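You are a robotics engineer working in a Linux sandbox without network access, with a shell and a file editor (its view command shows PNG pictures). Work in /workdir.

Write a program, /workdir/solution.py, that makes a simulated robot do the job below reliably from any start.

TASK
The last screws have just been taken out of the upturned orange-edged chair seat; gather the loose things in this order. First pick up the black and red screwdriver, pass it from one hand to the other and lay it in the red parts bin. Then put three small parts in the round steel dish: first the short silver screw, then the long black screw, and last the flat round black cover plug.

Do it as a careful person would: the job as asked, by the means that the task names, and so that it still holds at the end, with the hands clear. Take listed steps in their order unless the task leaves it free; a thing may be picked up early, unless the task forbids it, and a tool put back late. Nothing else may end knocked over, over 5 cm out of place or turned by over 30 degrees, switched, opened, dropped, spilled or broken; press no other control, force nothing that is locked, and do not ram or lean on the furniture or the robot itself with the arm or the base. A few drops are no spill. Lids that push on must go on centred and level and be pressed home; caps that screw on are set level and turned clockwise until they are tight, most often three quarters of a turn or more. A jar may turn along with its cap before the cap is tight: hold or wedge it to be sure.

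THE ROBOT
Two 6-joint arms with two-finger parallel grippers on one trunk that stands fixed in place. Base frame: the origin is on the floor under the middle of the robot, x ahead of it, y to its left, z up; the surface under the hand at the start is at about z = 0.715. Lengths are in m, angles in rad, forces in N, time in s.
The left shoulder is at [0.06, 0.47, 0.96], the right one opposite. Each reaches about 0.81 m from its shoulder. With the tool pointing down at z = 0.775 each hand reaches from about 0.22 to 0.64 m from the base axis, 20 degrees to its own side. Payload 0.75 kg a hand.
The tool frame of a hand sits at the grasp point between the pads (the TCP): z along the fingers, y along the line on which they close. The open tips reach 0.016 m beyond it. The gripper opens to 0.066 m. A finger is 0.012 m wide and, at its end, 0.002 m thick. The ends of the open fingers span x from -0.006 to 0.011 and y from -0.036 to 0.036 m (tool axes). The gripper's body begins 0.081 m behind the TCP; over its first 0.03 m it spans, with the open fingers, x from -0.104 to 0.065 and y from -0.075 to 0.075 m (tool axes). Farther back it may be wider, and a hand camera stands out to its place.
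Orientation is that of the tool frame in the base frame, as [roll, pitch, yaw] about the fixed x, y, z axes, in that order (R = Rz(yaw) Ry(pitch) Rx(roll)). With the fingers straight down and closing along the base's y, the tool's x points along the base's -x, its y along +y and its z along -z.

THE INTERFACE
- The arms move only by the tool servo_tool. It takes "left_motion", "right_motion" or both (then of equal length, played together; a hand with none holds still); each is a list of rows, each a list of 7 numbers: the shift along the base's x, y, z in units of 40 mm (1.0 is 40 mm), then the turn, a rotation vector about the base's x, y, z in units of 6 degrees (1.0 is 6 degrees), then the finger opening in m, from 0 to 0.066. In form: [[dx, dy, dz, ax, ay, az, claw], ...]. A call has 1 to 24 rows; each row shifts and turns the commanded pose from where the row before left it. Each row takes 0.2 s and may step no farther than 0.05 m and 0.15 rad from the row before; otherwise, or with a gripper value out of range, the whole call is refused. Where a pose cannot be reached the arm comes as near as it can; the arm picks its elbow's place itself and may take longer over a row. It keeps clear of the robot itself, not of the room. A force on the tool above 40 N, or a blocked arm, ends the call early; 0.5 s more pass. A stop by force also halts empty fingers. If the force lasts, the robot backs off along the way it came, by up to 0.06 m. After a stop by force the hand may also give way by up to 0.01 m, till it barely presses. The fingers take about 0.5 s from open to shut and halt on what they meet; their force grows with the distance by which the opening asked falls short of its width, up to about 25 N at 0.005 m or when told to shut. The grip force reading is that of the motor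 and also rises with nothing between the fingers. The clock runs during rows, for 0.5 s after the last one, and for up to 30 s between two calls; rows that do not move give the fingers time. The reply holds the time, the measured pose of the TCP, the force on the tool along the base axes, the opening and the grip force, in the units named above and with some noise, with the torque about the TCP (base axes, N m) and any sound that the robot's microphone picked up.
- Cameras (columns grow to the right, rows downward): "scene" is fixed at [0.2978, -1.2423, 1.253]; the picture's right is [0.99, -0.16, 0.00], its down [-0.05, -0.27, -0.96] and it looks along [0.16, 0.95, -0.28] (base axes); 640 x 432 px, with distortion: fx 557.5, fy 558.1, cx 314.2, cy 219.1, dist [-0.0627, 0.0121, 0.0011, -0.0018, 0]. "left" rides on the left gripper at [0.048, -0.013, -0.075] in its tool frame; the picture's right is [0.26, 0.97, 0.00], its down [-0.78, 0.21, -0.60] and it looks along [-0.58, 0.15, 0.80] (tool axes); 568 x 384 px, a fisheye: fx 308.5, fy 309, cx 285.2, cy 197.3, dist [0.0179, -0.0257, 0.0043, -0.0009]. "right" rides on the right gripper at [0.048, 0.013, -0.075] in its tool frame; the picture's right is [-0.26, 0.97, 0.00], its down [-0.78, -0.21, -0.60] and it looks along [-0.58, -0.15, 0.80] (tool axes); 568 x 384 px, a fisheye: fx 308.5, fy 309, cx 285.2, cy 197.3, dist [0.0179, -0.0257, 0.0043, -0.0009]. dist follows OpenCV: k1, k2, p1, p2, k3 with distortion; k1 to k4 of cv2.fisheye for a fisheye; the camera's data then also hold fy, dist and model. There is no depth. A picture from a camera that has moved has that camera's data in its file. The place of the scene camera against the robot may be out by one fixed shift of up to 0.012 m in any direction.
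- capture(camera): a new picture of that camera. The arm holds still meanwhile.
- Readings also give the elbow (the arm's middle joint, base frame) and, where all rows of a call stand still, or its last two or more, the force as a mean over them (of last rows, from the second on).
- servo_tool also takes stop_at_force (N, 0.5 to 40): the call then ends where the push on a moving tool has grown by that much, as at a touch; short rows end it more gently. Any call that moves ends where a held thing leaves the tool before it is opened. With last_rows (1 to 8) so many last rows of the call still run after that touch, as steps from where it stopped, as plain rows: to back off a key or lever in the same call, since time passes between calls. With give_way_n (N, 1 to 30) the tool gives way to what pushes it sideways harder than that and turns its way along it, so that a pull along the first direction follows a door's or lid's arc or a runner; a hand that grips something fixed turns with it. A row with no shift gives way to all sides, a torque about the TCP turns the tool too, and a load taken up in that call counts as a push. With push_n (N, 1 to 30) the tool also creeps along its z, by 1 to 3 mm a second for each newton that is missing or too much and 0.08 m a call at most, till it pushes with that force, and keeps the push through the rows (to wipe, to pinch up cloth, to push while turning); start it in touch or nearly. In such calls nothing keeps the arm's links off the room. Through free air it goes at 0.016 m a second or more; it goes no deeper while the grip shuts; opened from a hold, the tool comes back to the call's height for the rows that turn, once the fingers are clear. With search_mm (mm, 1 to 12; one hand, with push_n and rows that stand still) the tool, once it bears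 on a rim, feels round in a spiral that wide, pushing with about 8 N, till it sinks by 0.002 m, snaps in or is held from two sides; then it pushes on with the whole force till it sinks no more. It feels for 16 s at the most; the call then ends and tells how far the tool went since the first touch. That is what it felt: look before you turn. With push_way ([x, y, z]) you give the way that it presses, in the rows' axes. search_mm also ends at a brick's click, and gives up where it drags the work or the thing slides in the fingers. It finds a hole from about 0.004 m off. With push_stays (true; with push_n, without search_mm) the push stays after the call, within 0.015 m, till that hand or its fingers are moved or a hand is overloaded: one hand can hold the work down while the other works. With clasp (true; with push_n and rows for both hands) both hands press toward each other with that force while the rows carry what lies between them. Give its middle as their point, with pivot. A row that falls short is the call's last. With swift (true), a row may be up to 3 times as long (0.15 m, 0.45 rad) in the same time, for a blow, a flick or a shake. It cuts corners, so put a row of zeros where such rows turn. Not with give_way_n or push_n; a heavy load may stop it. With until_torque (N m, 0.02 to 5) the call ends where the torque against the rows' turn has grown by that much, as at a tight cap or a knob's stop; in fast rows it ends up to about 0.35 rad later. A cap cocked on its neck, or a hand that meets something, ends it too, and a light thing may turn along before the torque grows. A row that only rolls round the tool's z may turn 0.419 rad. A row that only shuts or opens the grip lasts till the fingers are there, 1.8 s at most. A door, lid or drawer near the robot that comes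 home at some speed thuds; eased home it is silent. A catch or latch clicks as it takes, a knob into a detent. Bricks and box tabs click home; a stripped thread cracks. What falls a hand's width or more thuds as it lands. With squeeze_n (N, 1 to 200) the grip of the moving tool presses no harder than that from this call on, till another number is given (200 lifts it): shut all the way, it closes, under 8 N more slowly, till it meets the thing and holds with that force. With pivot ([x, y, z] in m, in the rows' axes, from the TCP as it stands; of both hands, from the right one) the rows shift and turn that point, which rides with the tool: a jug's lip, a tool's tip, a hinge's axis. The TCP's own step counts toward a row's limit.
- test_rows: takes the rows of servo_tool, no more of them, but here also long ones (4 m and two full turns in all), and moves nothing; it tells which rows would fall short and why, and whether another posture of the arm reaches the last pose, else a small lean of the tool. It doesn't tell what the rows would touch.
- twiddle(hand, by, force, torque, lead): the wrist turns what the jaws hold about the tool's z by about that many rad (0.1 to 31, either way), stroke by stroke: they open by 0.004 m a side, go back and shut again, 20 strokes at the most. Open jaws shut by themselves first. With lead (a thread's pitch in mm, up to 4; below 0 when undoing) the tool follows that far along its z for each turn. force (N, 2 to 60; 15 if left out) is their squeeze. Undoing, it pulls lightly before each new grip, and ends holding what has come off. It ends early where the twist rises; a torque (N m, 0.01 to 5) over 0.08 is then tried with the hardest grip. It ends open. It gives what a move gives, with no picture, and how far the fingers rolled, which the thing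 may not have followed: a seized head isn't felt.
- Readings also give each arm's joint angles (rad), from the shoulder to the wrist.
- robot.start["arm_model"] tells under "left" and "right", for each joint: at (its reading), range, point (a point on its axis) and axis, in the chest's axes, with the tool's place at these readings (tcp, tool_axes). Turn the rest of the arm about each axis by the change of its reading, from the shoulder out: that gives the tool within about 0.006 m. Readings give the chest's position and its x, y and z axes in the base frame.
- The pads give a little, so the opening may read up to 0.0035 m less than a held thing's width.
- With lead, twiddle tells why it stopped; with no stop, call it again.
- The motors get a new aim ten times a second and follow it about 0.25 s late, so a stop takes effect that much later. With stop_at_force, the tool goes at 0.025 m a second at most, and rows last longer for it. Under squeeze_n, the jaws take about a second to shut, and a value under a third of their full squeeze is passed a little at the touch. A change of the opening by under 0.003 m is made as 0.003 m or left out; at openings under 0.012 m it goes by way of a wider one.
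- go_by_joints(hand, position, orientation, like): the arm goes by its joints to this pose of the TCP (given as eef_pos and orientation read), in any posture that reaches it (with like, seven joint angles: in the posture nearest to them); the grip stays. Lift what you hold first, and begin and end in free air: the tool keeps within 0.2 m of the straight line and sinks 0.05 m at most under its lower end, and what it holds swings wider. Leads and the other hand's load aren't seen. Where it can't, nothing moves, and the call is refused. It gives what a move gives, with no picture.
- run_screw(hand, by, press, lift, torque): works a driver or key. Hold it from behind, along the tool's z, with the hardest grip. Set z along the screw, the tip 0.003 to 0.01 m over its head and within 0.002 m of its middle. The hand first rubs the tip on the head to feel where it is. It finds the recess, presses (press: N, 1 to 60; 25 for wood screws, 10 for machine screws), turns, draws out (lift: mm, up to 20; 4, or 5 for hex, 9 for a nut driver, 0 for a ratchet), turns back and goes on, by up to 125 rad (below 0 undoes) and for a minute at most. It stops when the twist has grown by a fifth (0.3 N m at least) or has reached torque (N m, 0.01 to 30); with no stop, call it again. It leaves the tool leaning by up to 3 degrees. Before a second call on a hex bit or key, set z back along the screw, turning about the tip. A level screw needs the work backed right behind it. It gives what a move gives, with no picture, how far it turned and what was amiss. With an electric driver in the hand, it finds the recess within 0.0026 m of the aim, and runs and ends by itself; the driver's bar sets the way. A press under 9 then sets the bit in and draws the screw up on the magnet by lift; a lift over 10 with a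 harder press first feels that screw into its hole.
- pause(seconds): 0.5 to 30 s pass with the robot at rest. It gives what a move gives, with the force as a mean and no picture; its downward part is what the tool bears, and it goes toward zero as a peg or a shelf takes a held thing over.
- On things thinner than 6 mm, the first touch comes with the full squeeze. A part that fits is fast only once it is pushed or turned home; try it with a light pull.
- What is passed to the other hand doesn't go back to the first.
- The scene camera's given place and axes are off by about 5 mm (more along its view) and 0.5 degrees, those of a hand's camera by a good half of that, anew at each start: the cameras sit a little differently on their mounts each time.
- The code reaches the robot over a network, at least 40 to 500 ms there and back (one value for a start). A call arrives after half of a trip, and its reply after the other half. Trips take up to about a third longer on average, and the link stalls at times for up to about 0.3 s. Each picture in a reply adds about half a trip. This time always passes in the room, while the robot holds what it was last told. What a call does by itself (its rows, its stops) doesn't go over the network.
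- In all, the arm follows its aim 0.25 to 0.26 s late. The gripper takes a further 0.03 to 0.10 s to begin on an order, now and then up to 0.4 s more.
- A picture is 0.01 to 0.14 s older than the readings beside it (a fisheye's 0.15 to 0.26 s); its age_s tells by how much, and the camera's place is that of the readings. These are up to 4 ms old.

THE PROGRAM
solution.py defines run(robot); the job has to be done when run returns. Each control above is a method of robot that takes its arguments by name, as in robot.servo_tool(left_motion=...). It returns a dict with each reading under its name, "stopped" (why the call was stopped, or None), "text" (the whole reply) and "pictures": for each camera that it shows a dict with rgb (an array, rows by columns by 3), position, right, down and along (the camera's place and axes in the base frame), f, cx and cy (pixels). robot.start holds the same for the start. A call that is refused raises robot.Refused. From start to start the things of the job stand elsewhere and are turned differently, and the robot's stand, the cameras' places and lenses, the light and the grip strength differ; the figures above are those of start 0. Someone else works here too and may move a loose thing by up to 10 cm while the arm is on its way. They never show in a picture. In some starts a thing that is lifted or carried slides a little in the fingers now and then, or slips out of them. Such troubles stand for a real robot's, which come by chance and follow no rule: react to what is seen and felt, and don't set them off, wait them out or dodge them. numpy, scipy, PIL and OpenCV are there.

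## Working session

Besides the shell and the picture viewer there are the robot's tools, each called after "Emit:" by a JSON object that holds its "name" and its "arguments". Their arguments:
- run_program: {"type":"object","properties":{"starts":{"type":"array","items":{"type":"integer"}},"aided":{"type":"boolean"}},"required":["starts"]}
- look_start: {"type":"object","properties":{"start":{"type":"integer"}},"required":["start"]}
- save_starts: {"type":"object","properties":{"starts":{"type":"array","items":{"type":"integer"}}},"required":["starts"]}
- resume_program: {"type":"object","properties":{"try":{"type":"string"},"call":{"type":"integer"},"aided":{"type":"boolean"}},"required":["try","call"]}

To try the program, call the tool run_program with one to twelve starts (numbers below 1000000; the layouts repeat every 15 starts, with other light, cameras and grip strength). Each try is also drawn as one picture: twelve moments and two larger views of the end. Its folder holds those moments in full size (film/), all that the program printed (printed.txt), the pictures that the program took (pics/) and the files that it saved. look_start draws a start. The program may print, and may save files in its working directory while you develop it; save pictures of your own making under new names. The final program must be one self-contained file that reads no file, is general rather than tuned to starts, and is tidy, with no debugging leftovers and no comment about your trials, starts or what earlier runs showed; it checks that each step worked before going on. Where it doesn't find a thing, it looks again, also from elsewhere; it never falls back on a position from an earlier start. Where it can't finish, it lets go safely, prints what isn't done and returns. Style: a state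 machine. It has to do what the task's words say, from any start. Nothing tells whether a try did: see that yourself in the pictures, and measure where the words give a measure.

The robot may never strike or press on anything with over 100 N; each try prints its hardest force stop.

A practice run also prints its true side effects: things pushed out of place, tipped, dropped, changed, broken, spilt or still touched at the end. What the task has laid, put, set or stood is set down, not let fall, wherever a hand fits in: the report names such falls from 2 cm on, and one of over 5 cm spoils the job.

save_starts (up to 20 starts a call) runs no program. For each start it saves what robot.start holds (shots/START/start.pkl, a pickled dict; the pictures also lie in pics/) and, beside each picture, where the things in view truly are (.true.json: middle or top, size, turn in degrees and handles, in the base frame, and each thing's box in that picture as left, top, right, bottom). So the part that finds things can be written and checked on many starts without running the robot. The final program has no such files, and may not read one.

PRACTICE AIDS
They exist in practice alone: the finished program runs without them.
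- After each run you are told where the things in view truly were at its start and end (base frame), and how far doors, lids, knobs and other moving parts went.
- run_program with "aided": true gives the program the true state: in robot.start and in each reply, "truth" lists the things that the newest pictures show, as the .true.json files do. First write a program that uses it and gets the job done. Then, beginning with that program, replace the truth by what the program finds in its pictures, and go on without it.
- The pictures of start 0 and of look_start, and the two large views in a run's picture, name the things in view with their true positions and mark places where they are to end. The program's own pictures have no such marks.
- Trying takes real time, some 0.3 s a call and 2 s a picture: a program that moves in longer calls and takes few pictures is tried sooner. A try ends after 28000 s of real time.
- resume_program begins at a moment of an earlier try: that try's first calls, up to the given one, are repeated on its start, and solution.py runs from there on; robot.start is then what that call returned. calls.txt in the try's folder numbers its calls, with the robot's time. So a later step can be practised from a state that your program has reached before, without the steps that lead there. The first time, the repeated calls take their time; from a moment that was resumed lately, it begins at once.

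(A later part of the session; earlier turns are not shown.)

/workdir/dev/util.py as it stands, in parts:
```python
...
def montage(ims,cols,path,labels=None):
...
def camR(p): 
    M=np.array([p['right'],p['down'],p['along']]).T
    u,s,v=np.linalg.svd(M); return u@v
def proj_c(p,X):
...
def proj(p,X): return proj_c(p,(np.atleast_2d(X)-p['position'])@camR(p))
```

```bash
cd /workdir; cat > dev/e1.py <<'E'
import sys; sys.path.insert(0,'dev')
from util import *
import json
from scipy.optimize import least_squares
for s in range(20):
  d=pickle.load(open(f'shots/{s}/start.pkl','rb'))
  for c in ('right','left','scene'):
    p=d['pictures'][c]; T=json.load(open(f'shots/{s}/pics/000_{c}.true.json'))['things']
    X=[];U=[]
    for th in T:
      if 'box' in th and th['name'] in ('short screw','long screw','cover plug','washer','parts dish'):
        b=th['box']
        if b[1]<=1 or b[0]<=1: continue
        X.append(th['centre']);U.append([(b[0]+b[2])/2,(b[1]+b[3])/2])
    if len(X)<2: continue
    X=np.array(X);U=np.array(U)
    f=lambda w:(proj_c(p,(X-p['position'])@(Rot.from_rotvec(w).as_matrix()@camR(p)))-U).ravel()
    r=least_squares(f,np.zeros(3))
    print(s,c,len(X),np.round(np.degrees(r.x),2),np.round(np.abs(r.fun).max(),1),p['f'],p['cx'],p['cy'])
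L=pickle.load(open('runs/002_start0/log.pkl','rb'))
ims=[]
for t,r,c in L[1:]:
  if t=='go': continue
  for n,p in r['pictures'].items():
    im=p['rgb'].copy()
    for th in r['truth']:
      u=proj(p,th['centre'])[0]
      cv2.drawMarker(im,tuple(int(round(x)) for x in u),(0,255,0),0,8)
    if n!='scene': ims.append(im)
montage([ims[i] for i in (0,1,3,4,5,6,10,11,14)],3,'dev/m.png')
E
python3 dev/e1.py
```

```text
0 right 4 [ 4.01  0.98 -0.3 ] 1.9 308.5 285.2 197.3
0 scene 4 [-0.58 -0.06 -0.22] 0.6 557.5 314.2 219.1
1 right 2 [-1.53  1.28  1.38] 1.3 308.5 285.2 197.3
1 scene 5 [-0.08  0.28 -0.34] 1.4 488.0 314.2 219.1
2 right 3 [-0.36  2.84 -0.14] 1.4 308.5 285.2 197.3
2 scene 5 [-0.1  -0.47 -0.08] 1.1 496.1 314.2 219.1
3 right 5 [-0.27 -0.73  1.83] 1.3 308.5 285.2 197.3
3 scene 5 [-0.05 -0.17  0.36] 0.9 486.0 314.2 219.1
4 right 4 [2.64 0.15 1.02] 0.7 308.5 285.2 197.3
4 scene 4 [ 0.54 -0.54 -0.17] 1.4 462.4 314.2 219.1
5 right 2 [-3.57 -0.89  1.97] 0.1 308.5 285.2 197.3
5 left 2 [-0.8  -1.99  3.31] 0.7 308.5 285.2 197.3
5 scene 4 [ 0.05  0.21 -0.08] 1.5 552.2 314.2 219.1
6 right 3 [-1.21 -1.67  0.17] 1.3 308.5 285.2 197.3
6 scene 4 [-0.24  0.72 -0.12] 1.3 557.5 314.2 219.1
7 right 4 [ 0.51 -0.19 -1.97] 3.1 308.5 285.2 197.3
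7 left 2 [ 0.91  0.07 -0.34] 0.8 308.5 285.2 197.3
7 scene 4 [ 0.32  0.67 -0.2 ] 0.8 542.5 314.2 219.1
8 right 5 [ 0.22 -1.73  0.57] 1.9 308.5 285.2 197.3
8 scene 4 [-0.2  -0.61 -0.12] 0.5 446.2 314.2 219.1
9 right 3 [-2.63  0.54  0.83] 1.0 308.5 285.2 197.3
9 scene 4 [-0.49 -0.49 -0.8 ] 0.4 500.6 314.2 219.1
10 right 4 [0.37 0.58 1.99] 0.8 308.5 285.2 197.3
10 left 2 [-0.78 -1.43  4.96] 0.1 308.5 285.2 197.3
10 scene 5 [0.37 0.56 0.76] 2.2 557.5 314.2 219.1
11 right 4 [-1.97 -2.54  2.35] 2.2 308.5 285.2 197.3
11 left 4 [ 0.94  1.98 -1.51] 1.9 308.5 285.2 197.3
11 scene 4 [0.09 1.23 0.35] 0.7 531.7 314.2 219.1
12 right 3 [3.77 3.49 0.94] 1.6 308.5 285.2 197.3
12 left 2 [-1.17 -0.46  0.92] 0.2 308.5 285.2 197.3
12 scene 5 [-0.38  0.52  0.4 ] 1.5 503.0 314.2 219.1
13 right 4 [ 0.77 -2.79  4.41] 2.9 308.5 285.2 197.3
13 scene 5 [-0.75 -0.1   0.05] 0.7 507.0 314.2 219.1
14 right 4 [-0.43  1.55  4.17] 1.2 308.5 285.2 197.3
14 scene 4 [ 0.23 -0.07 -0.39] 0.8 557.5 314.2 219.1
15 right 3 [ 4.    0.26 -0.83] 1.0 308.5 285.2 197.3
15 scene 5 [-0.27 -0.07 -0.07] 1.0 463.3 314.2 219.1
16 right 2 [-2.44  1.33  1.29] 1.8 308.5 285.2 197.3
16 scene 5 [0.16 0.41 0.62] 1.0 512.3 314.2 219.1
17 right 4 [-1.12  3.3   0.57] 3.0 308.5 285.2 197.3
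17 scene 5 [-0.18  0.58 -0.01] 0.7 505.3 314.2 219.1
18 right 4 [-0.37 -0.04  2.06] 2.4 308.5 285.2 197.3
18 scene 4 [-0.25 -0.34 -0.23] 1.0 557.5 314.2 219.1
19 scene 5 [-0.48  0.55 -0.15] 0.9 520.9 314.2 219.1
```

View /workdir/dev/m.png

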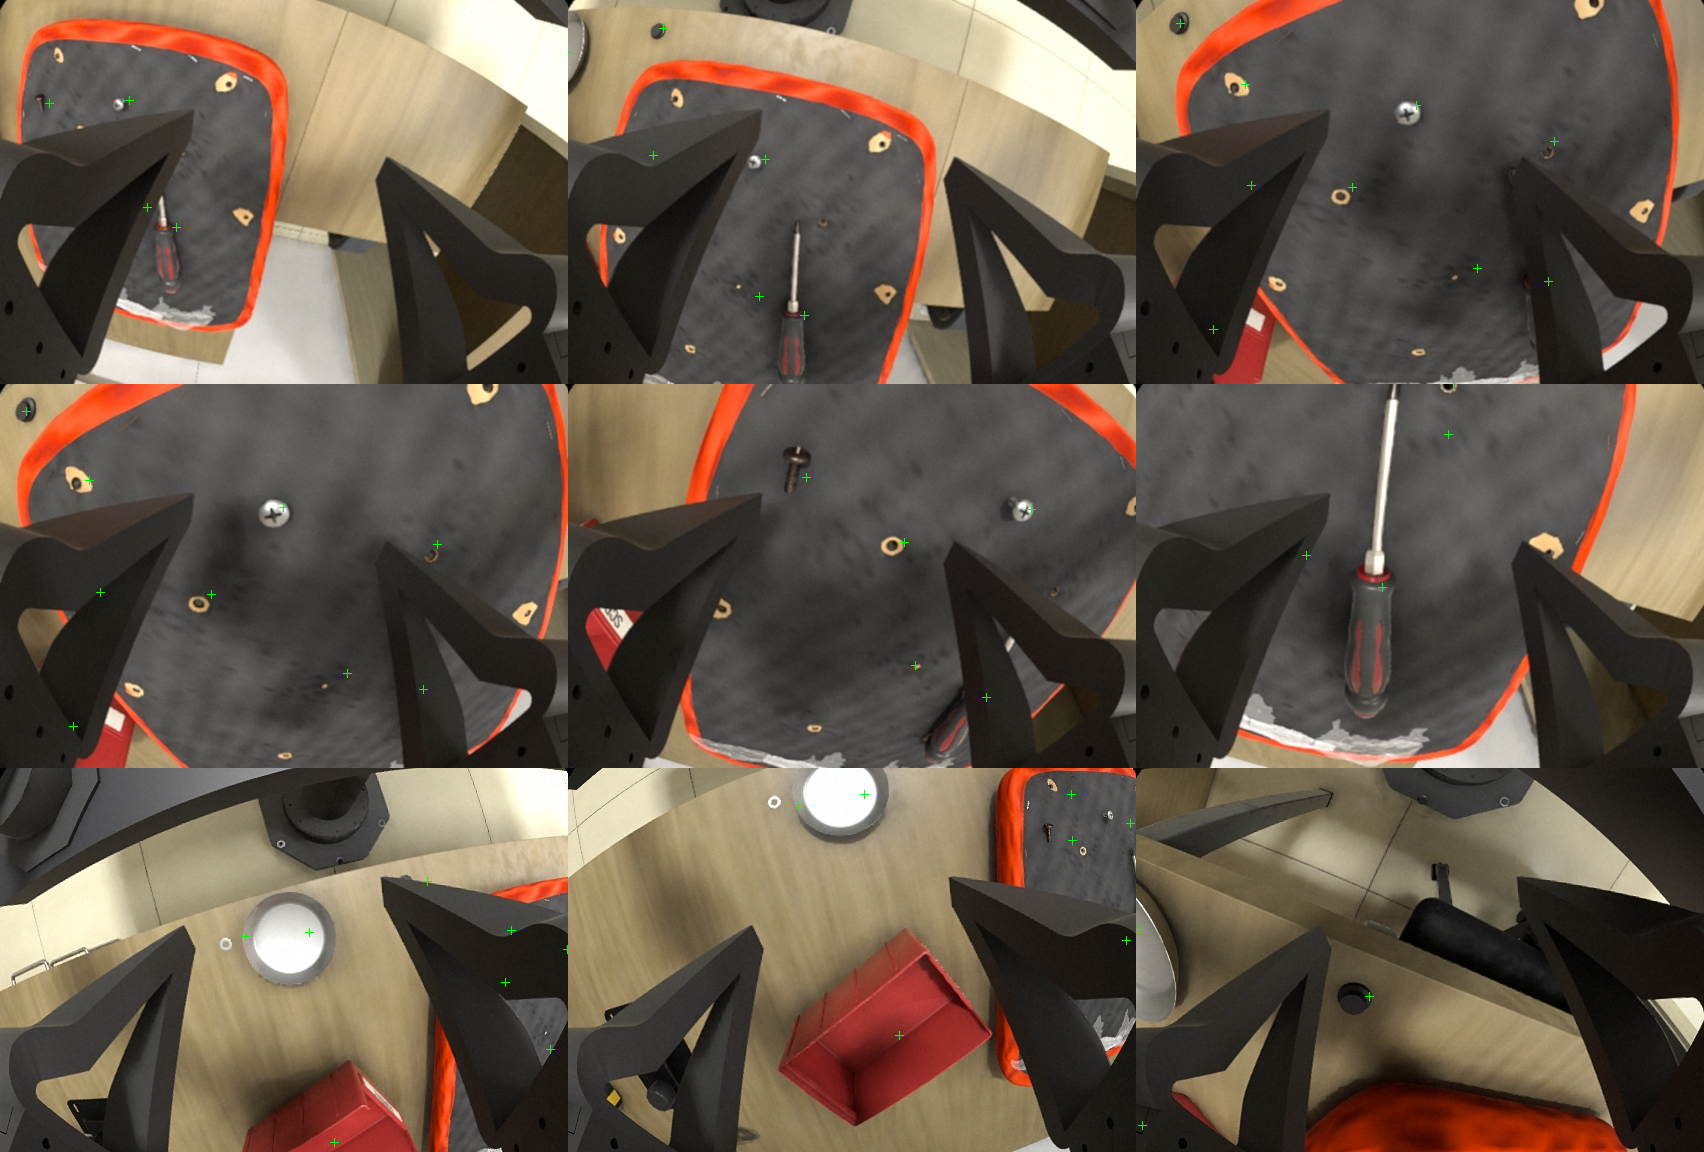

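Emit:
{"name": "look_start", "arguments": {"start": 1}}

```text
time: 0.0
left_eef_pos: [0.3401, 0.7026, 1.0407]
left_orientation: [-3.119, -0.031, 3.141]
left_contact_force: [0.1, -0.1, -0.3]
left_ft_torque: [-0.04, -0.01, 0.04]
left_finger_gap: 0.066
left_gripper_force: 0.1
left_joint angles: [-0.691, 0.042, 0.0, 1.585, -0.003, 1.553, -0.691]
left_elbow: [0.1158, 0.516, 1.257]
right_eef_pos: [0.3251, -0.1401, 1.0511]
right_orientation: [-3.133, -0.007, 3.141]
right_contact_force: [0.1, -0.7, 0.8]
right_ft_torque: [-0.01, -0.01, 0.01]
right_finger_gap: 0.066
right_gripper_force: 0.0
right_joint angles: [0.894, 0.229, 0.0, 1.302, 0.0, 1.623, 0.892]
right_elbow: [0.139, -0.3719, 1.2391]
chest position: [0.0, -0.0, 0.96]
chest axes: [[1.0, 0.0, 0.0], [0.0, 1.0, 0.0], [0.0, 0.0, 1.0]]
pictures: runs/003_start1/pics/000_scene.png, runs/003_start1/pics/000_right.png, runs/003_start1/pics/000_left.png
```

Emit:
{"name": "look_start", "arguments": {"start": 7}}

```text
time: 0.0
left_eef_pos: [0.3434, 0.086, 1.0246]
left_orientation: [3.131, -0.009, 3.14]
left_contact_force: [-0.1, -1.5, 0.2]
left_ft_torque: [0.02, 0.04, -0.02]
left_finger_gap: 0.066
left_gripper_force: 0.1
left_joint angles: [0.934, 0.436, 0.0, 1.077, 0.002, 1.642, 0.932]
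left_elbow: [0.1671, 0.325, 1.2072]
right_eef_pos: [0.3018, -0.1861, 1.1253]
right_orientation: [-3.133, -0.007, -3.141]
right_contact_force: [0.0, -0.1, -0.4]
right_ft_torque: [0.01, -0.01, 0.02]
right_finger_gap: 0.066
right_gripper_force: 0.1
right_joint angles: [0.866, 0.08, 0.0, 1.251, 0.0, 1.82, 0.864]
right_elbow: [0.1139, -0.406, 1.254]
chest position: [-0.0, 0.0002, 0.96]
chest axes: [[1.0, -0.0002, 0.0], [0.0002, 1.0, 0.0], [0.0, 0.0, 1.0]]
pictures: runs/004_start7/pics/000_scene.png, runs/004_start7/pics/000_right.png, runs/004_start7/pics/000_left.png
```

View /workdir/runs/003_start1/pics/000_scene.png

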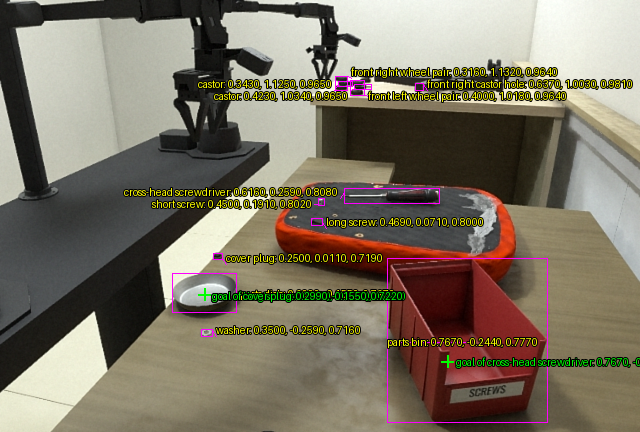

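View /workdir/runs/004_start7/pics/000_right.png

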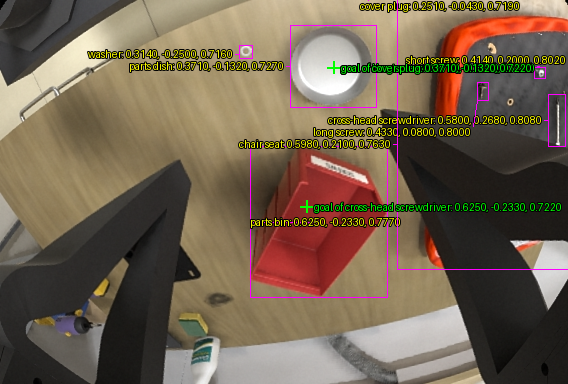

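```bash
cd /workdir; cat > dev/kin.py <<'E'
import numpy as np
from scipy.spatial.transform import Rotation as Rot
def rx(a):
    c,s=np.cos(a),np.sin(a); return np.array([[1,0,0],[0,c,-s],[0,s,c]])
def ry(a):
    c,s=np.cos(a),np.sin(a); return np.array([[c,0,s],[0,1,0],[-s,0,c]])
def rz(a):
    c,s=np.cos(a),np.sin(a); return np.array([[c,-s,0],[s,c,0],[0,0,1]])
class Kin:
    def __init__(self,start,side):
        m=start['arm_model'][side]; P=np.array(m['point']); at=np.array(m['at'])
        self.sign=np.sign(m['axis'][0][2])
        self.shoulder=np.array(start['chest position'])+P[1]
        self.upper=np.linalg.norm(P[3]-P[1]); self.fore=np.linalg.norm(P[5]-P[3])
        self.bend=np.arccos((P[3]-P[1])[2]/self.upper)-at[1]
        self.tool=np.array(m['tool_axes'])@(np.array(m['tcp'])-P[5])
        self.limits=np.delete(np.array(m['range']),2,0)
    def fk(self,q):
        A=rz(self.sign*q[0]); F=A@ry(q[1]+q[2]-np.pi/2)
        w=self.shoulder+A@ry(q[1]+self.bend)[:,2]*self.upper+F[:,0]*self.fore
        R=F@rx(self.sign*q[3])@ry(q[4])@rx(self.sign*q[5])@ry(np.pi/2)
        return w+R@self.tool,R
    def ik(self,p,R):
        w=p-R@self.tool-self.shoulder; d=np.linalg.norm(w)
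        c=(d*d-self.upper**2-self.fore**2)/(2*self.upper*self.fore)
        if abs(c)>1: return None
        e=np.arccos(c); yaw=np.arctan2(w[1],w[0])
        u=np.arctan2(np.hypot(w[0],w[1]),w[2])-np.arctan2(self.fore*np.sin(e),self.upper+self.fore*c)
        M=(rz(yaw)@ry(u+e-np.pi/2)).T@R@ry(-np.pi/2)
        return np.array([self.sign*yaw,u-self.bend,e+self.bend,self.sign*np.arctan2(M[1,0],-M[2,0]),np.arccos(np.clip(M[0,0],-1,1)),self.sign*np.arctan2(M[0,1],M[0,2])])
    def ok(self,p,R):
        q=self.ik(p,R); return q is not None and np.all(q>self.limits[:,0]+.08) and np.all(q<self.limits[:,1]-.08) and q[2]>0.5
E
python3 -c "
import sys; sys.path.insert(0,'dev')
from kin import *; import pickle
np.set_printoptions(precision=4,suppress=True,linewidth=200)
L=pickle.load(open('runs/002_start0/log.pkl','rb'))
for h in ('left','right'):
  k=Kin(L[0][1],h); print(k.shoulder,k.upper,k.fore,k.bend,k.tool)
k=Kin(L[0][1],'left')
for t,r,c in L[:22]:
  if t=='cap': continue
  q=k.ik(np.array(r['left_eef_pos']),Rot.from_euler('xyz',r['left_orientation']).as_matrix())
  print(q,np.round(1000*(q-np.delete(r['left_joint angles'],2))),np.round(1000*(q-k.ik(*c['left']))))
for z in (0.72,0.8,0.85,0.9,1.0):
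  out=[]
  for t in (-20,-10,0,10,20,30,40,50):
    rr=[r for r in np.arange(0.1,0.85,0.005) if k.ok(np.array([0.06+r,0.47,z]),ry(np.pi-np.radians(t)))]
    out.append((t,round(float(min(rr)),3),round(float(max(rr)),3)) if rr else None)
  print(z,out)
"
```

```text
[0.06   0.47   0.9602] 0.3058251788195341 0.30000808322443584 0.19589552141364275 [0.     0.     0.1998]
[ 0.06   -0.47    0.9602] 0.3058446010640044 0.29997648241153835 0.1960897073699934 [ 0.0001 -0.      0.1997]
[-0.6151  0.0477  1.6675 -0.0017  1.4644 -0.6151] [ 1.  1.  1.  0. -2.  1.] [0. 0. 0. 0. 0. 0.]
[ 0.5144 -0.0531  1.7323 -0.0107  1.465   0.5212] [-1.  1. -1. -1.  1.  1.] [ -1. -10.  10. -11.   3.   6.]
[0.5817 0.4608 1.1591 0.1755 1.8106 0.5995] [ 1. -0.  0. -0. -1.  1.] [ -3. -13.  21. -20.  -9.  -5.]
[ 0.6773  0.3626  1.5824 -0.0119  1.2442  0.6802] [ 0.  2. -1. -2.  0.  1.] [  6.  34. -18. -12.  31.   9.]
[ 0.7031  0.5676  1.3434 -0.0152  1.2333  0.1895] [ 1.  1. -1. -1. -1.  2.] [  3. -10.  13. -15.  -0.  13.]
[ 0.7028  0.6049  1.3671 -0.0142  1.168   0.1878] [-0. -1.  0. -0. -1.  1.] [  3. -12.  -0. -14.  11.  11.]
[ 0.8105  0.9704  0.6412 -0.0186  1.5393  0.8077] [ 1.  0.  0. -2. -2.  2.] [  4.  -9.  22. -19.  -4.   2.]
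[ 0.4776  0.809   0.919  -0.0162  1.4512  0.4798] [-0.  1. -1. -0. -1.  2.] [  6.  36.   8. -16.  -7.   8.]Traceback (most recent call last):
  File "<string>", line 12, in <module>
    print(q,np.round(1000*(q-np.delete(r['left_joint angles'],2))),np.round(1000*(q-k.ik(*c['left']))))
                                                                                  ~^~~~~~~~~~~~~~~~~
TypeError: unsupported operand type(s) for -: 'float' and 'NoneType'
```

```bash
cd /workdir; python3 -c "
import sys; sys.path.insert(0,'dev')
from kin import *; import pickle
L=pickle.load(open('runs/002_start0/log.pkl','rb'))
k=Kin(L[0][1],'left')
for z in (0.72,0.8,0.85,0.9,1.0):
  out=[]
  for t in (-20,-10,0,10,20,30,40,50):
    rr=[r for r in np.arange(0.1,0.85,0.005) if k.ok(np.array([0.06+r,0.47,z]),ry(np.pi-np.radians(t)))]
    out.append((t,round(float(min(rr)),3),round(float(max(rr)),3)) if rr else None)
  print(z,out)
"
cat dev/kin.py > solution.py; cat >> solution.py <<'E'
import pickle
def run(robot):
    np.set_printoptions(precision=3,suppress=True,linewidth=200)
    log=[]; rng=np.random.default_rng(1)
    K={h:Kin(robot.start,h) for h in('left','right')}
    cmd={h:[np.array(robot.start[h+'_eef_pos']),Rot.from_euler('xyz',robot.start[h+'_orientation']).as_matrix()] for h in K}
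    def rec(tag,r): log.append((tag,r,{h:[c.copy() for c in cmd[h]] for h in cmd}))
    rec('start',robot.start)
    def go(h,p,R,g=0.066,still=3):
        p=np.array(p,float); q0=K[h].ik(*cmd[h]); q1=K[h].ik(p,R)
        n=int(max(1,np.ceil(np.linalg.norm(p-cmd[h][0])/0.025),np.ceil(np.abs(q1-q0).max()/0.09),np.ceil(Rot.from_matrix(R@cmd[h][1].T).magnitude()/0.1)))
        rows=[]
        for i in range(1,n+1):
            a,B=K[h].fk(q0+(q1-q0)*i/n)
            rows.append(list((a-cmd[h][0])/0.04)+list(np.degrees(Rot.from_matrix(B@cmd[h][1].T).as_rotvec())/6)+[g]); cmd[h]=[a,B]
        rows+=[[0]*6+[g]]*still
        for i in range(0,len(rows),24):
            r=robot.servo_tool(**{h+'_motion':rows[i:i+24]})
            if r['stopped'] or 'reach' in r['text']: print(r['text'][-400:])
        rec('go_'+h,r); return r
    def cap(c): rec('cap',robot.capture(camera=c))
    def ori(h,p,roll,tilt,side=0):
        d=np.array(p)-K[h].shoulder
        return rz(np.arctan2(d[1],d[0]))@rx(np.radians(side))@ry(np.pi-np.radians(tilt))@rz(np.radians(roll))
    S=[t['centre'] for t in robot.start['truth'] if t['name']=='short screw'][0]
    for h,s in (('left',1),('right',-1)):
        o='right' if h=='left' else 'left'
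        p=[0.36,-s*0.45,1.03]; go(o,p,ori(o,p,0,0))
        p=[0.36,s*0.3,1.03]; go(h,p,ori(h,p,0,0))
        n=0
        while n<22:
            p=np.array([S[0]+rng.uniform(-0.12,0.15),S[1]+rng.uniform(-0.2,0.15),rng.uniform(0.88,1.02)])
            R=ori(h,p,rng.uniform(-60,60),rng.uniform(-20,35),rng.uniform(-15,15))
            if not K[h].ok(p,R): continue
            go(h,p,R); cap(h); n+=1
        p=np.array([0.40,s*0.05,0.92]); R=ori(h,p,0,10); go(h,p,R)
        for d in [(0,0,-.02),(0,0,-.005),(0,0,-.002)]+[(0,0,.004)]*6+[(0,0,-.004)]*6+[(.003,0,0)]*5+[(-.003,0,0)]*5+[(0,.003,0)]*4+[(0,-.003,0)]*4:
            p=p+d; go(h,p,R,still=2)
        go(h,p,R,still=10)
        for g in (0.05,0.035,0.02,0.0,0.066):
            p=[0.36,s*0.45,1.0]; go(h,p,ori(h,p,0,0),g,still=5); cap(h)
    pickle.dump(log,open('log.pkl','wb'))
E
```

```text
0.72 [(-20, 0.1, 0.5), (-10, 0.1, 0.54), (0, 0.165, 0.575), (10, 0.265, 0.605), (20, 0.375, 0.635), (30, 0.49, 0.66), (40, 0.595, 0.68), (50, 0.68, 0.685)]
0.8 [(-20, 0.1, 0.525), (-10, 0.1, 0.56), (0, 0.1, 0.595), (10, 0.125, 0.63), (20, 0.16, 0.66), (30, 0.39, 0.69), (40, 0.535, 0.715), (50, 0.645, 0.73)]
0.85 [(-20, 0.1, 0.525), (-10, 0.1, 0.555), (0, 0.1, 0.59), (10, 0.1, 0.625), (20, 0.125, 0.66), (30, 0.17, 0.695), (40, 0.46, 0.72), (50, 0.605, 0.745)]
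0.9 [(-20, 0.1, 0.515), (-10, 0.1, 0.545), (0, 0.1, 0.58), (10, 0.1, 0.615), (20, 0.1, 0.65), (30, 0.1, 0.685), (40, 0.145, 0.715), (50, 0.22, 0.745)]
1.0 [(-20, 0.1, 0.48), (-10, 0.1, 0.515), (0, 0.1, 0.545), (10, 0.1, 0.58), (20, 0.1, 0.62), (30, 0.1, 0.655), (40, 0.13, 0.695), (50, 0.155, 0.725)]
```

Emit:
{"name": "run_program", "arguments": {"starts": [9,14], "aided": true}}

```text
start 9: the program ran to its end; ended at 280 s after 182 calls; force stops 0; side effects: none; picture: runs/005_start9/film.png
truly, at the start (base frame, m): cross-head screwdriver middle [0.616, 0.071, 0.808], turned -172.0 degrees; parts bin middle [0.603, -0.369, 0.777], turned 163.0 degrees; short screw middle [0.45, 0.003, 0.802], turned -90.0 degrees; parts dish middle [0.4, -0.338, 0.727], turned -59.0 degrees; long screw middle [0.469, -0.117, 0.8], turned -90.0 degrees; cover plug middle [0.284, -0.248, 0.719], turned 73.0 degrees; front left wheel pair middle [0.4, 0.918, 0.964], turned to 0.0 degrees (shut 0.0, open 360.0); castor middle [0.423, 0.934, 0.965], turned -70.0 degrees; front right castor hole middle [0.637, 0.903, 0.981], turned to 0.0 degrees (shut 0.0, open 360.0)
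truly, at the end (base frame, m): cross-head screwdriver middle [0.616, 0.071, 0.808], turned -172.0 degrees; parts bin middle [0.603, -0.369, 0.777], turned 163.0 degrees; short screw middle [0.45, 0.003, 0.802], turned -90.0 degrees; parts dish middle [0.4, -0.338, 0.727], turned -59.0 degrees; long screw middle [0.469, -0.117, 0.8], turned -90.0 degrees; cover plug middle [0.284, -0.248, 0.719], turned 73.0 degrees; washer middle [0.35, -0.447, 0.716], turned -90.0 degrees; front left armrest hole middle [0.408, 0.119, 0.787], slid to -0.0 (shut 0.0, open 0.0); seat plate middle [0.645, -0.635, 0.746], turned -90.0 degrees; tilt tension knob middle [0.697, -0.635, 0.764], turned to 0.0 degrees (shut 0.0, open 720.0)
truly, parts that move: front left wheel pair turns from 0 (shut) to 360 (open) degrees: 0 at the start, 0 to 0 on the way, 0 at the end; front right castor hole turns from 0 (shut) to 360 (open) degrees: 0 at the start, 0 to 0 on the way, 0 at the end; front left armrest hole slides from 0 (shut) to 0 (open) mm: -0 at the start, -0 to -0 on the way, -0 at the end; front left plate hole slides from 0 (shut) to 0 (open) mm: -0 at the start, -0 to -0 on the way, -0 at the end; back left armrest hole slides from 0 (shut) to 0 (open) mm: -0 at the start, -0 to -0 on the way, -0 at the end; front right plate hole slides from 0 (shut) to 0 (open) mm: -0 at the start, -0 to -0 on the way, -0 at the end; front right armrest hole slides from 0 (shut) to 0 (open) mm: -0 at the start, -0 to -0 on the way, -0 at the end; back right armrest hole slides from 0 (shut) to 0 (open) mm: -0 at the start, -0 to -0 on the way, -0 at the end

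start 14: the program ran to its end; ended at 289 s after 182 calls; force stops 0; side effects: none; picture: runs/005_start14/film.png
truly, at the start (base frame, m): cross-head screwdriver middle [0.616, 0.143, 0.808], turned -172.0 degrees; parts bin middle [0.606, -0.389, 0.777], turned 57.0 degrees; short screw middle [0.45, 0.075, 0.802], turned -90.0 degrees; parts dish middle [0.383, -0.253, 0.727], turned -93.0 degrees; long screw middle [0.469, -0.045, 0.8], turned -90.0 degrees; cover plug middle [0.299, -0.134, 0.719], turned -163.0 degrees; front left wheel pair middle [0.4, 0.868, 0.964], turned to 0.0 degrees (shut 0.0, open 360.0); castor middle [0.423, 0.883, 0.965], turned -70.0 degrees; front right castor hole middle [0.637, 0.853, 0.981], turned to 0.0 degrees (shut 0.0, open 360.0); castor middle [0.343, 0.975, 0.965], turned -120.0 degrees; front right wheel pair middle [0.316, 0.982, 0.964], turned to 0.0 degrees (shut 0.0, open 360.0); washer middle [0.35, -0.375, 0.716], turned -90.0 degrees
truly, at the end (base frame, m): cross-head screwdriver middle [0.616, 0.143, 0.808], turned -172.0 degrees; parts bin middle [0.606, -0.389, 0.777], turned 57.0 degrees; short screw middle [0.45, 0.075, 0.802], turned -90.0 degrees; parts dish middle [0.383, -0.253, 0.727], turned -93.0 degrees; long screw middle [0.469, -0.045, 0.8], turned -90.0 degrees; cover plug middle [0.299, -0.134, 0.719], turned -163.0 degrees; washer middle [0.35, -0.375, 0.716], turned -90.0 degrees; front left wheel pair middle [0.4, 0.868, 0.964], turned to 0.0 degrees (shut 0.0, open 360.0); castor middle [0.423, 0.883, 0.965], turned -70.0 degrees
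truly, parts that move: front left wheel pair turns from 0 (shut) to 360 (open) degrees: 0 at the start, 0 to 0 on the way, 0 at the end; front right castor hole turns from 0 (shut) to 360 (open) degrees: 0 at the start, 0 to 0 on the way, 0 at the end; front right wheel pair turns from 0 (shut) to 360 (open) degrees: 0 at the start, 0 to 0 on the way, 0 at the end; front left armrest hole slides from 0 (shut) to 0 (open) mm: -0 at the start, -0 to -0 on the way, -0 at the end; back left armrest hole slides from 0 (shut) to 0 (open) mm: -0 at the start, -0 to -0 on the way, -0 at the end; front right armrest hole slides from 0 (shut) to 0 (open) mm: -0 at the start, -0 to -0 on the way, -0 at the end; front right plate hole slides from 0 (shut) to 0 (open) mm: -0 at the start, -0 to -0 on the way, -0 at the end; back right armrest hole slides from 0 (shut) to 0 (open) mm: -0 at the start, -0 to -0 on the way, -0 at the end
```

```bash
cd /workdir; python3 -c "
import sys; sys.path.insert(0,'dev')
from kin import *; import pickle
np.set_printoptions(precision=2,suppress=True,linewidth=200)
L=pickle.load(open('runs/005_start9/log.pkl','rb'))
h='left'
k=Kin(L[0][1],h); pq=None
for t,r,c in L:
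  if t!='go_'+h: continue
  q=k.ik(np.array(r[h+'_eef_pos']),Rot.from_euler('xyz',r[h+'_orientation']).as_matrix()); qc=k.ik(*c[h])
  if pq is not None: print(q[1:5],'dcmd',np.round(1000*(qc-pq)).astype(int),'e',np.round(1000*(q-qc)).astype(int),np.round(1000*(r[h+'_eef_pos']-c[h][0]),1))
  pq=qc
"
```

```text
[0.7  1.05 0.05 1.45] dcmd [ 156  758 -706   40   -2 -961] e [ -9 -18  33   7 -11  -5] [-1.8  5.3 -0.1]
[0.92 0.58 0.04 1.86] dcmd [ 139  212 -455    8  414 1045] e [ -3 -10  20  -7 -10  -9] [ 1.4  2.7 -0.2]
[ 0.61  1.16 -0.23  1.17] dcmd [ 302 -365  609 -262 -715  939] e [  1  44 -12 -11  11   2] [  1.2   1.  -20.7]
[ 0.61  0.96 -0.14  1.74] dcmd [ -167    65  -235    66   593 -1566] e [ -2 -14  29   4 -16  -3] [-1.4  2.3 -1.5]
[0.67 0.91 0.15 1.19] dcmd [-372   48  -34  321 -568 1019] e [  7  -6  11 -18   9   8] [-3.8  1.6 -2. ]
[0.51 1.34 0.05 1.05] dcmd [ 391 -198  441 -128 -141 -974] e [-5 34 -3  3  2 -2] [  1.3   1.7 -17.1]
[0.78 0.63 0.06 1.65] dcmd [-274  325 -756   27  629  769] e [  6 -22  47 -11 -24  -3] [-2.8  0.9 -1.6]
[0.72 1.02 0.2  1.29] dcmd [   8 -108  415  127 -367 -925] e [ -2  29  18   3 -13   2] [ -1.6   2.7 -21.8]
[0.21 1.61 0.07 1.09] dcmd [  51 -517  616 -122 -222  900] e [-3 29 -6 -8  5  4] [  2.8   1.  -11.5]
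[0.63 1.34 0.19 0.6 ] dcmd [ 133  475 -307  124 -478 -367] e [ -2 -18  34 -12  -7  10] [-2.2  7.5 -1.7]
[0.73 1.06 0.01 1.35] dcmd [ -60   96 -300 -189  770  226] e [  3 -23  46  -4 -23   2] [-4.4  3.5 -1.1]
[ 0.24  1.65 -0.06  1.12] dcmd [  54 -536  647  -81 -260 -629] e [-6 32 -7  9  1 -8] [  1.7  -0.1 -12. ]
[0.77 0.81 0.3  1.05] dcmd [-320  560 -877  360  -59 -278] e [ -5  -7  26   8  -5 -15] [-1.7  3.3 -5.2]
[ 0.81  0.96 -0.26  0.98] dcmd [ 311   42  174 -565  -67  291] e [ -8  -8   7  13  -7 -17] [2.1 2.1 2.6]
[0.52 1.36 0.13 1.15] dcmd [ -33 -318  391  391  171 -427] e [ -2  24  12  11 -10  -4] [ -2.4   1.2 -15.6]
[0.85 0.7  0.25 1.49] dcmd [  83  365 -684  134  348  610] e [ -3 -15  39  -2 -23  -6] [ 0.6  3.  -3.3]
[ 0.63  1.21 -0.31  0.94] dcmd [-142 -264  545 -581 -566 -429] e [ -2  31   8  23  -2 -19] [ -4.    0.6 -22.1]
[0.43 1.41 0.22 0.86] dcmd [ -65 -201  203  551  -76  502] e [ 4 34  1 -7 -2  3] [ -0.9  -1.  -19.3]
[0.85 0.8  0.2  1.3 ] dcmd [ 280  483 -670  -14  469   62] e [ -2 -29  61  -3 -33  -3] [-0.7  4.9 -2. ]
[0.89 0.64 0.18 1.15] dcmd [-242   18 -115  -43 -182 -722] e [ 3 -3 17 11 -6 -2] [-3.8 -1.6 -3.4]
[0.52 1.41 0.08 1.29] dcmd [  53 -406  779  -91  145  323] e [ -5  24   8   4 -13  -4] [  0.    2.  -13.7]
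[0.52 1.47 0.06 0.82] dcmd [-140   30   66    8 -488 1241] e [  7  -5  -1 -20   6  17] [-1.3 -0.3  2. ]
[ 0.56  1.24 -0.01  1.17] dcmd [ 227   51 -259  -82  373 -649] e [ -1 -13  30  -9 -18   7] [-0.7  4.4 -2.3]
[ 0.58  1.26 -0.01  1.12] dcmd [  0  18  37   0 -55   0] e [  2 -14  12  -8  -7   6] [-0.6  1.   3.7]
[ 0.58  1.26 -0.01  1.11] dcmd [  0   5   8   0 -13   0] e [  3 -12   8  -8  -5   6] [-0.4  0.4  3.9]
[ 0.59  1.27 -0.01  1.1 ] dcmd [ 0  2  3  0 -5  0] e [  3 -13  13  -8  -8   6] [-0.8  0.7  3. ]
[ 0.59  1.27 -0.01  1.1 ] dcmd [ 0 -4 -7  0 11  0] e [  4  -8  19 -11 -17   9] [-1.   1.2 -1.3]
[ 0.59  1.27 -0.01  1.12] dcmd [ 0 -4 -7  0 11  0] e [  4  -2  22 -10 -11   9] [-2.6  2.8 -5.4]
[ 0.59  1.26 -0.01  1.13] dcmd [ 0 -4 -7  0 11  0] e [  4   1  23 -10 -13   9] [-2.6  2.8 -7.4]
[ 0.59  1.25 -0.01  1.14] dcmd [ 0 -4 -7  0 11  0] e [  4   4  22 -10 -13   8] [-2.5  2.6 -8.5]
[ 0.59  1.25 -0.01  1.15] dcmd [ 0 -4 -7  0 11  0] e [  4   8  21 -10 -14   9] [ -2.2   2.4 -10.4]
[ 0.59  1.23 -0.01  1.17] dcmd [ 0 -3 -8  0 11  0] e [  4  11  15 -10  -7   9] [ -2.1   2.4 -10.8]
[ 0.59  1.23 -0.01  1.16] dcmd [  0   3   8   0 -11   0] e [  4   8   8 -10  -3   9] [-1.3  1.3 -6.7]
[ 0.59  1.24 -0.01  1.15] dcmd [  0   4   7   0 -11   0] e [  4   5   3 -10  -4   9] [-0.3  0.1 -3.4]
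[ 0.59  1.25 -0.01  1.14] dcmd [  0   4   7   0 -11   0] e [  4   0   7 -10  -5   9] [-0.7  0.6 -1.9]
[ 0.59  1.25 -0.01  1.13] dcmd [  0   4   7   0 -11   0] e [  4  -3   5 -10  -4   9] [-0.4  0.4 -0. ]
[ 0.59  1.26 -0.01  1.12] dcmd [  0   4   7   0 -11   0] e [  4  -7   7 -11  -5   9] [-0.5  0.2  2. ]
[ 0.59  1.27 -0.01  1.11] dcmd [  0   4   7   0 -11   0] e [  4 -11   7 -11  -2   9] [-0.5  0.5  3.7]
[ 0.59  1.27 -0.01  1.11] dcmd [ -5   7 -12   1   5  -5] e [  7 -11  19 -11  -7  11] [-3.5  1.1  0.1]
[ 0.59  1.27 -0.01  1.11] dcmd [ -5   7 -12   1   5  -5] e [  6 -17  31  -7 -14   8] [-4.4  2.4 -0.3]
[ 0.6   1.26 -0.    1.11] dcmd [ -5   7 -12   1   5  -5] e [  4 -18  36  -7 -19   6] [-4.2  3.4 -1.1]
[ 0.61  1.24 -0.    1.11] dcmd [ -4   7 -13   1   6  -5] e [  6 -16  34  -7 -20   7] [-4.2  2.3 -1.7]
[ 0.62  1.23 -0.    1.12] dcmd [ -4   7 -13   1   6  -5] e [  6 -13  33  -7 -21   8] [-4.1  1.7 -2.8]
[ 0.62  1.23 -0.    1.12] dcmd [ 4 -7 13 -1 -6  5] e [  1  -5  19  -4 -15   1] [-1.   1.6 -2.8]
[ 0.62  1.24 -0.    1.11] dcmd [ 4 -7 13 -1 -6  5] e [  0   1  12  -4 -12   2] [-0.2  1.3 -4.1]
[ 0.62  1.24 -0.    1.11] dcmd [ 5 -7 12 -1 -5  5] e [-2  9  7 -4 -6  0] [ 0.3  2.2 -7.1]
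[ 0.62  1.26 -0.    1.11] dcmd [ 5 -7 12 -1 -5  5] e [-2 15  9 -2 -9 -1] [  0.    2.5 -10.8]
[ 0.62  1.28 -0.    1.1 ] dcmd [ 5 -7 12 -1 -5  5] e [ -2  21  15  -2 -12   0] [ -1.    3.8 -16. ]
[ 0.62  1.28 -0.    1.09] dcmd [-4 -8 15  1 -6 -4] e [ 2 30 10 -2 -9  5] [ -2.5   2.4 -19.1]
[ 0.61  1.3  -0.    1.09] dcmd [-4 -8 14  1 -6 -4] e [ 3 31 10 -3 -9  5] [ -3.1   2.  -19.3]
[ 0.6   1.32 -0.    1.08] dcmd [-4 -8 14  1 -6 -4] e [  4  26  15  -3 -12   6] [ -3.7   2.3 -18.3]
[ 0.59  1.33 -0.    1.07] dcmd [-4 -8 14  1 -6 -4] e [  4  27  17  -5 -12   5] [ -3.9   2.7 -19.2]
[ 0.59  1.33 -0.    1.07] dcmd [  4   8 -14  -1   6   4] e [  0  18  31  -4 -18   1] [ -3.9   5.9 -18.8]
[ 0.59  1.31 -0.    1.08] dcmd [  4   8 -14  -1   6   4] e [ -2  11  25  -2 -14  -1] [ -2.3   5.2 -13.4]
[ 0.59  1.3  -0.    1.09] dcmd [  4   8 -14  -1   6   4] e [ -2   3  28  -2 -15   1] [-2.3  4.9 -9.7]
[ 0.59  1.29 -0.    1.09] dcmd [  4   8 -15  -1   6   4] e [ -2  -6  30  -2 -16   1] [-2.1  4.5 -5.9]
[ 0.59  1.29 -0.    1.09] dcmd [0 0 0 0 0 0] e [ -1  -6  27  -2 -16   1] [-1.8  4.  -5. ]
[-0.16  1.95 -0.01  1.36] dcmd [-824 -767  703    0  239    0] e [ 4 10 -9 -7  8  1] [ 1.1 -0.1 -0.4]
[-0.16  1.96 -0.01  1.36] dcmd [0 0 0 0 0 0] e [ 5  9 -7 -8  8  5] [ 0.8  0.1 -0.5]
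[-0.16  1.96 -0.01  1.36] dcmd [0 0 0 0 0 0] e [ 4  7 -5 -8  7  5] [ 0.3  0.2 -0.7]
[-0.16  1.96 -0.01  1.36] dcmd [0 0 0 0 0 0] e [ 4  7 -5 -8  7  5] [ 0.1  0.4 -0.6]
[-0.16  1.96 -0.01  1.36] dcmd [0 0 0 0 0 0] e [ 4  6 -4 -8  7  5] [-0.2  0.4 -0.6]
[-0.18  1.89 -0.01  1.46] dcmd [  0 -17 -84   0 101   0] e [ 2 11  7 -7  5  3] [-2.   0.7 -5.3]
```

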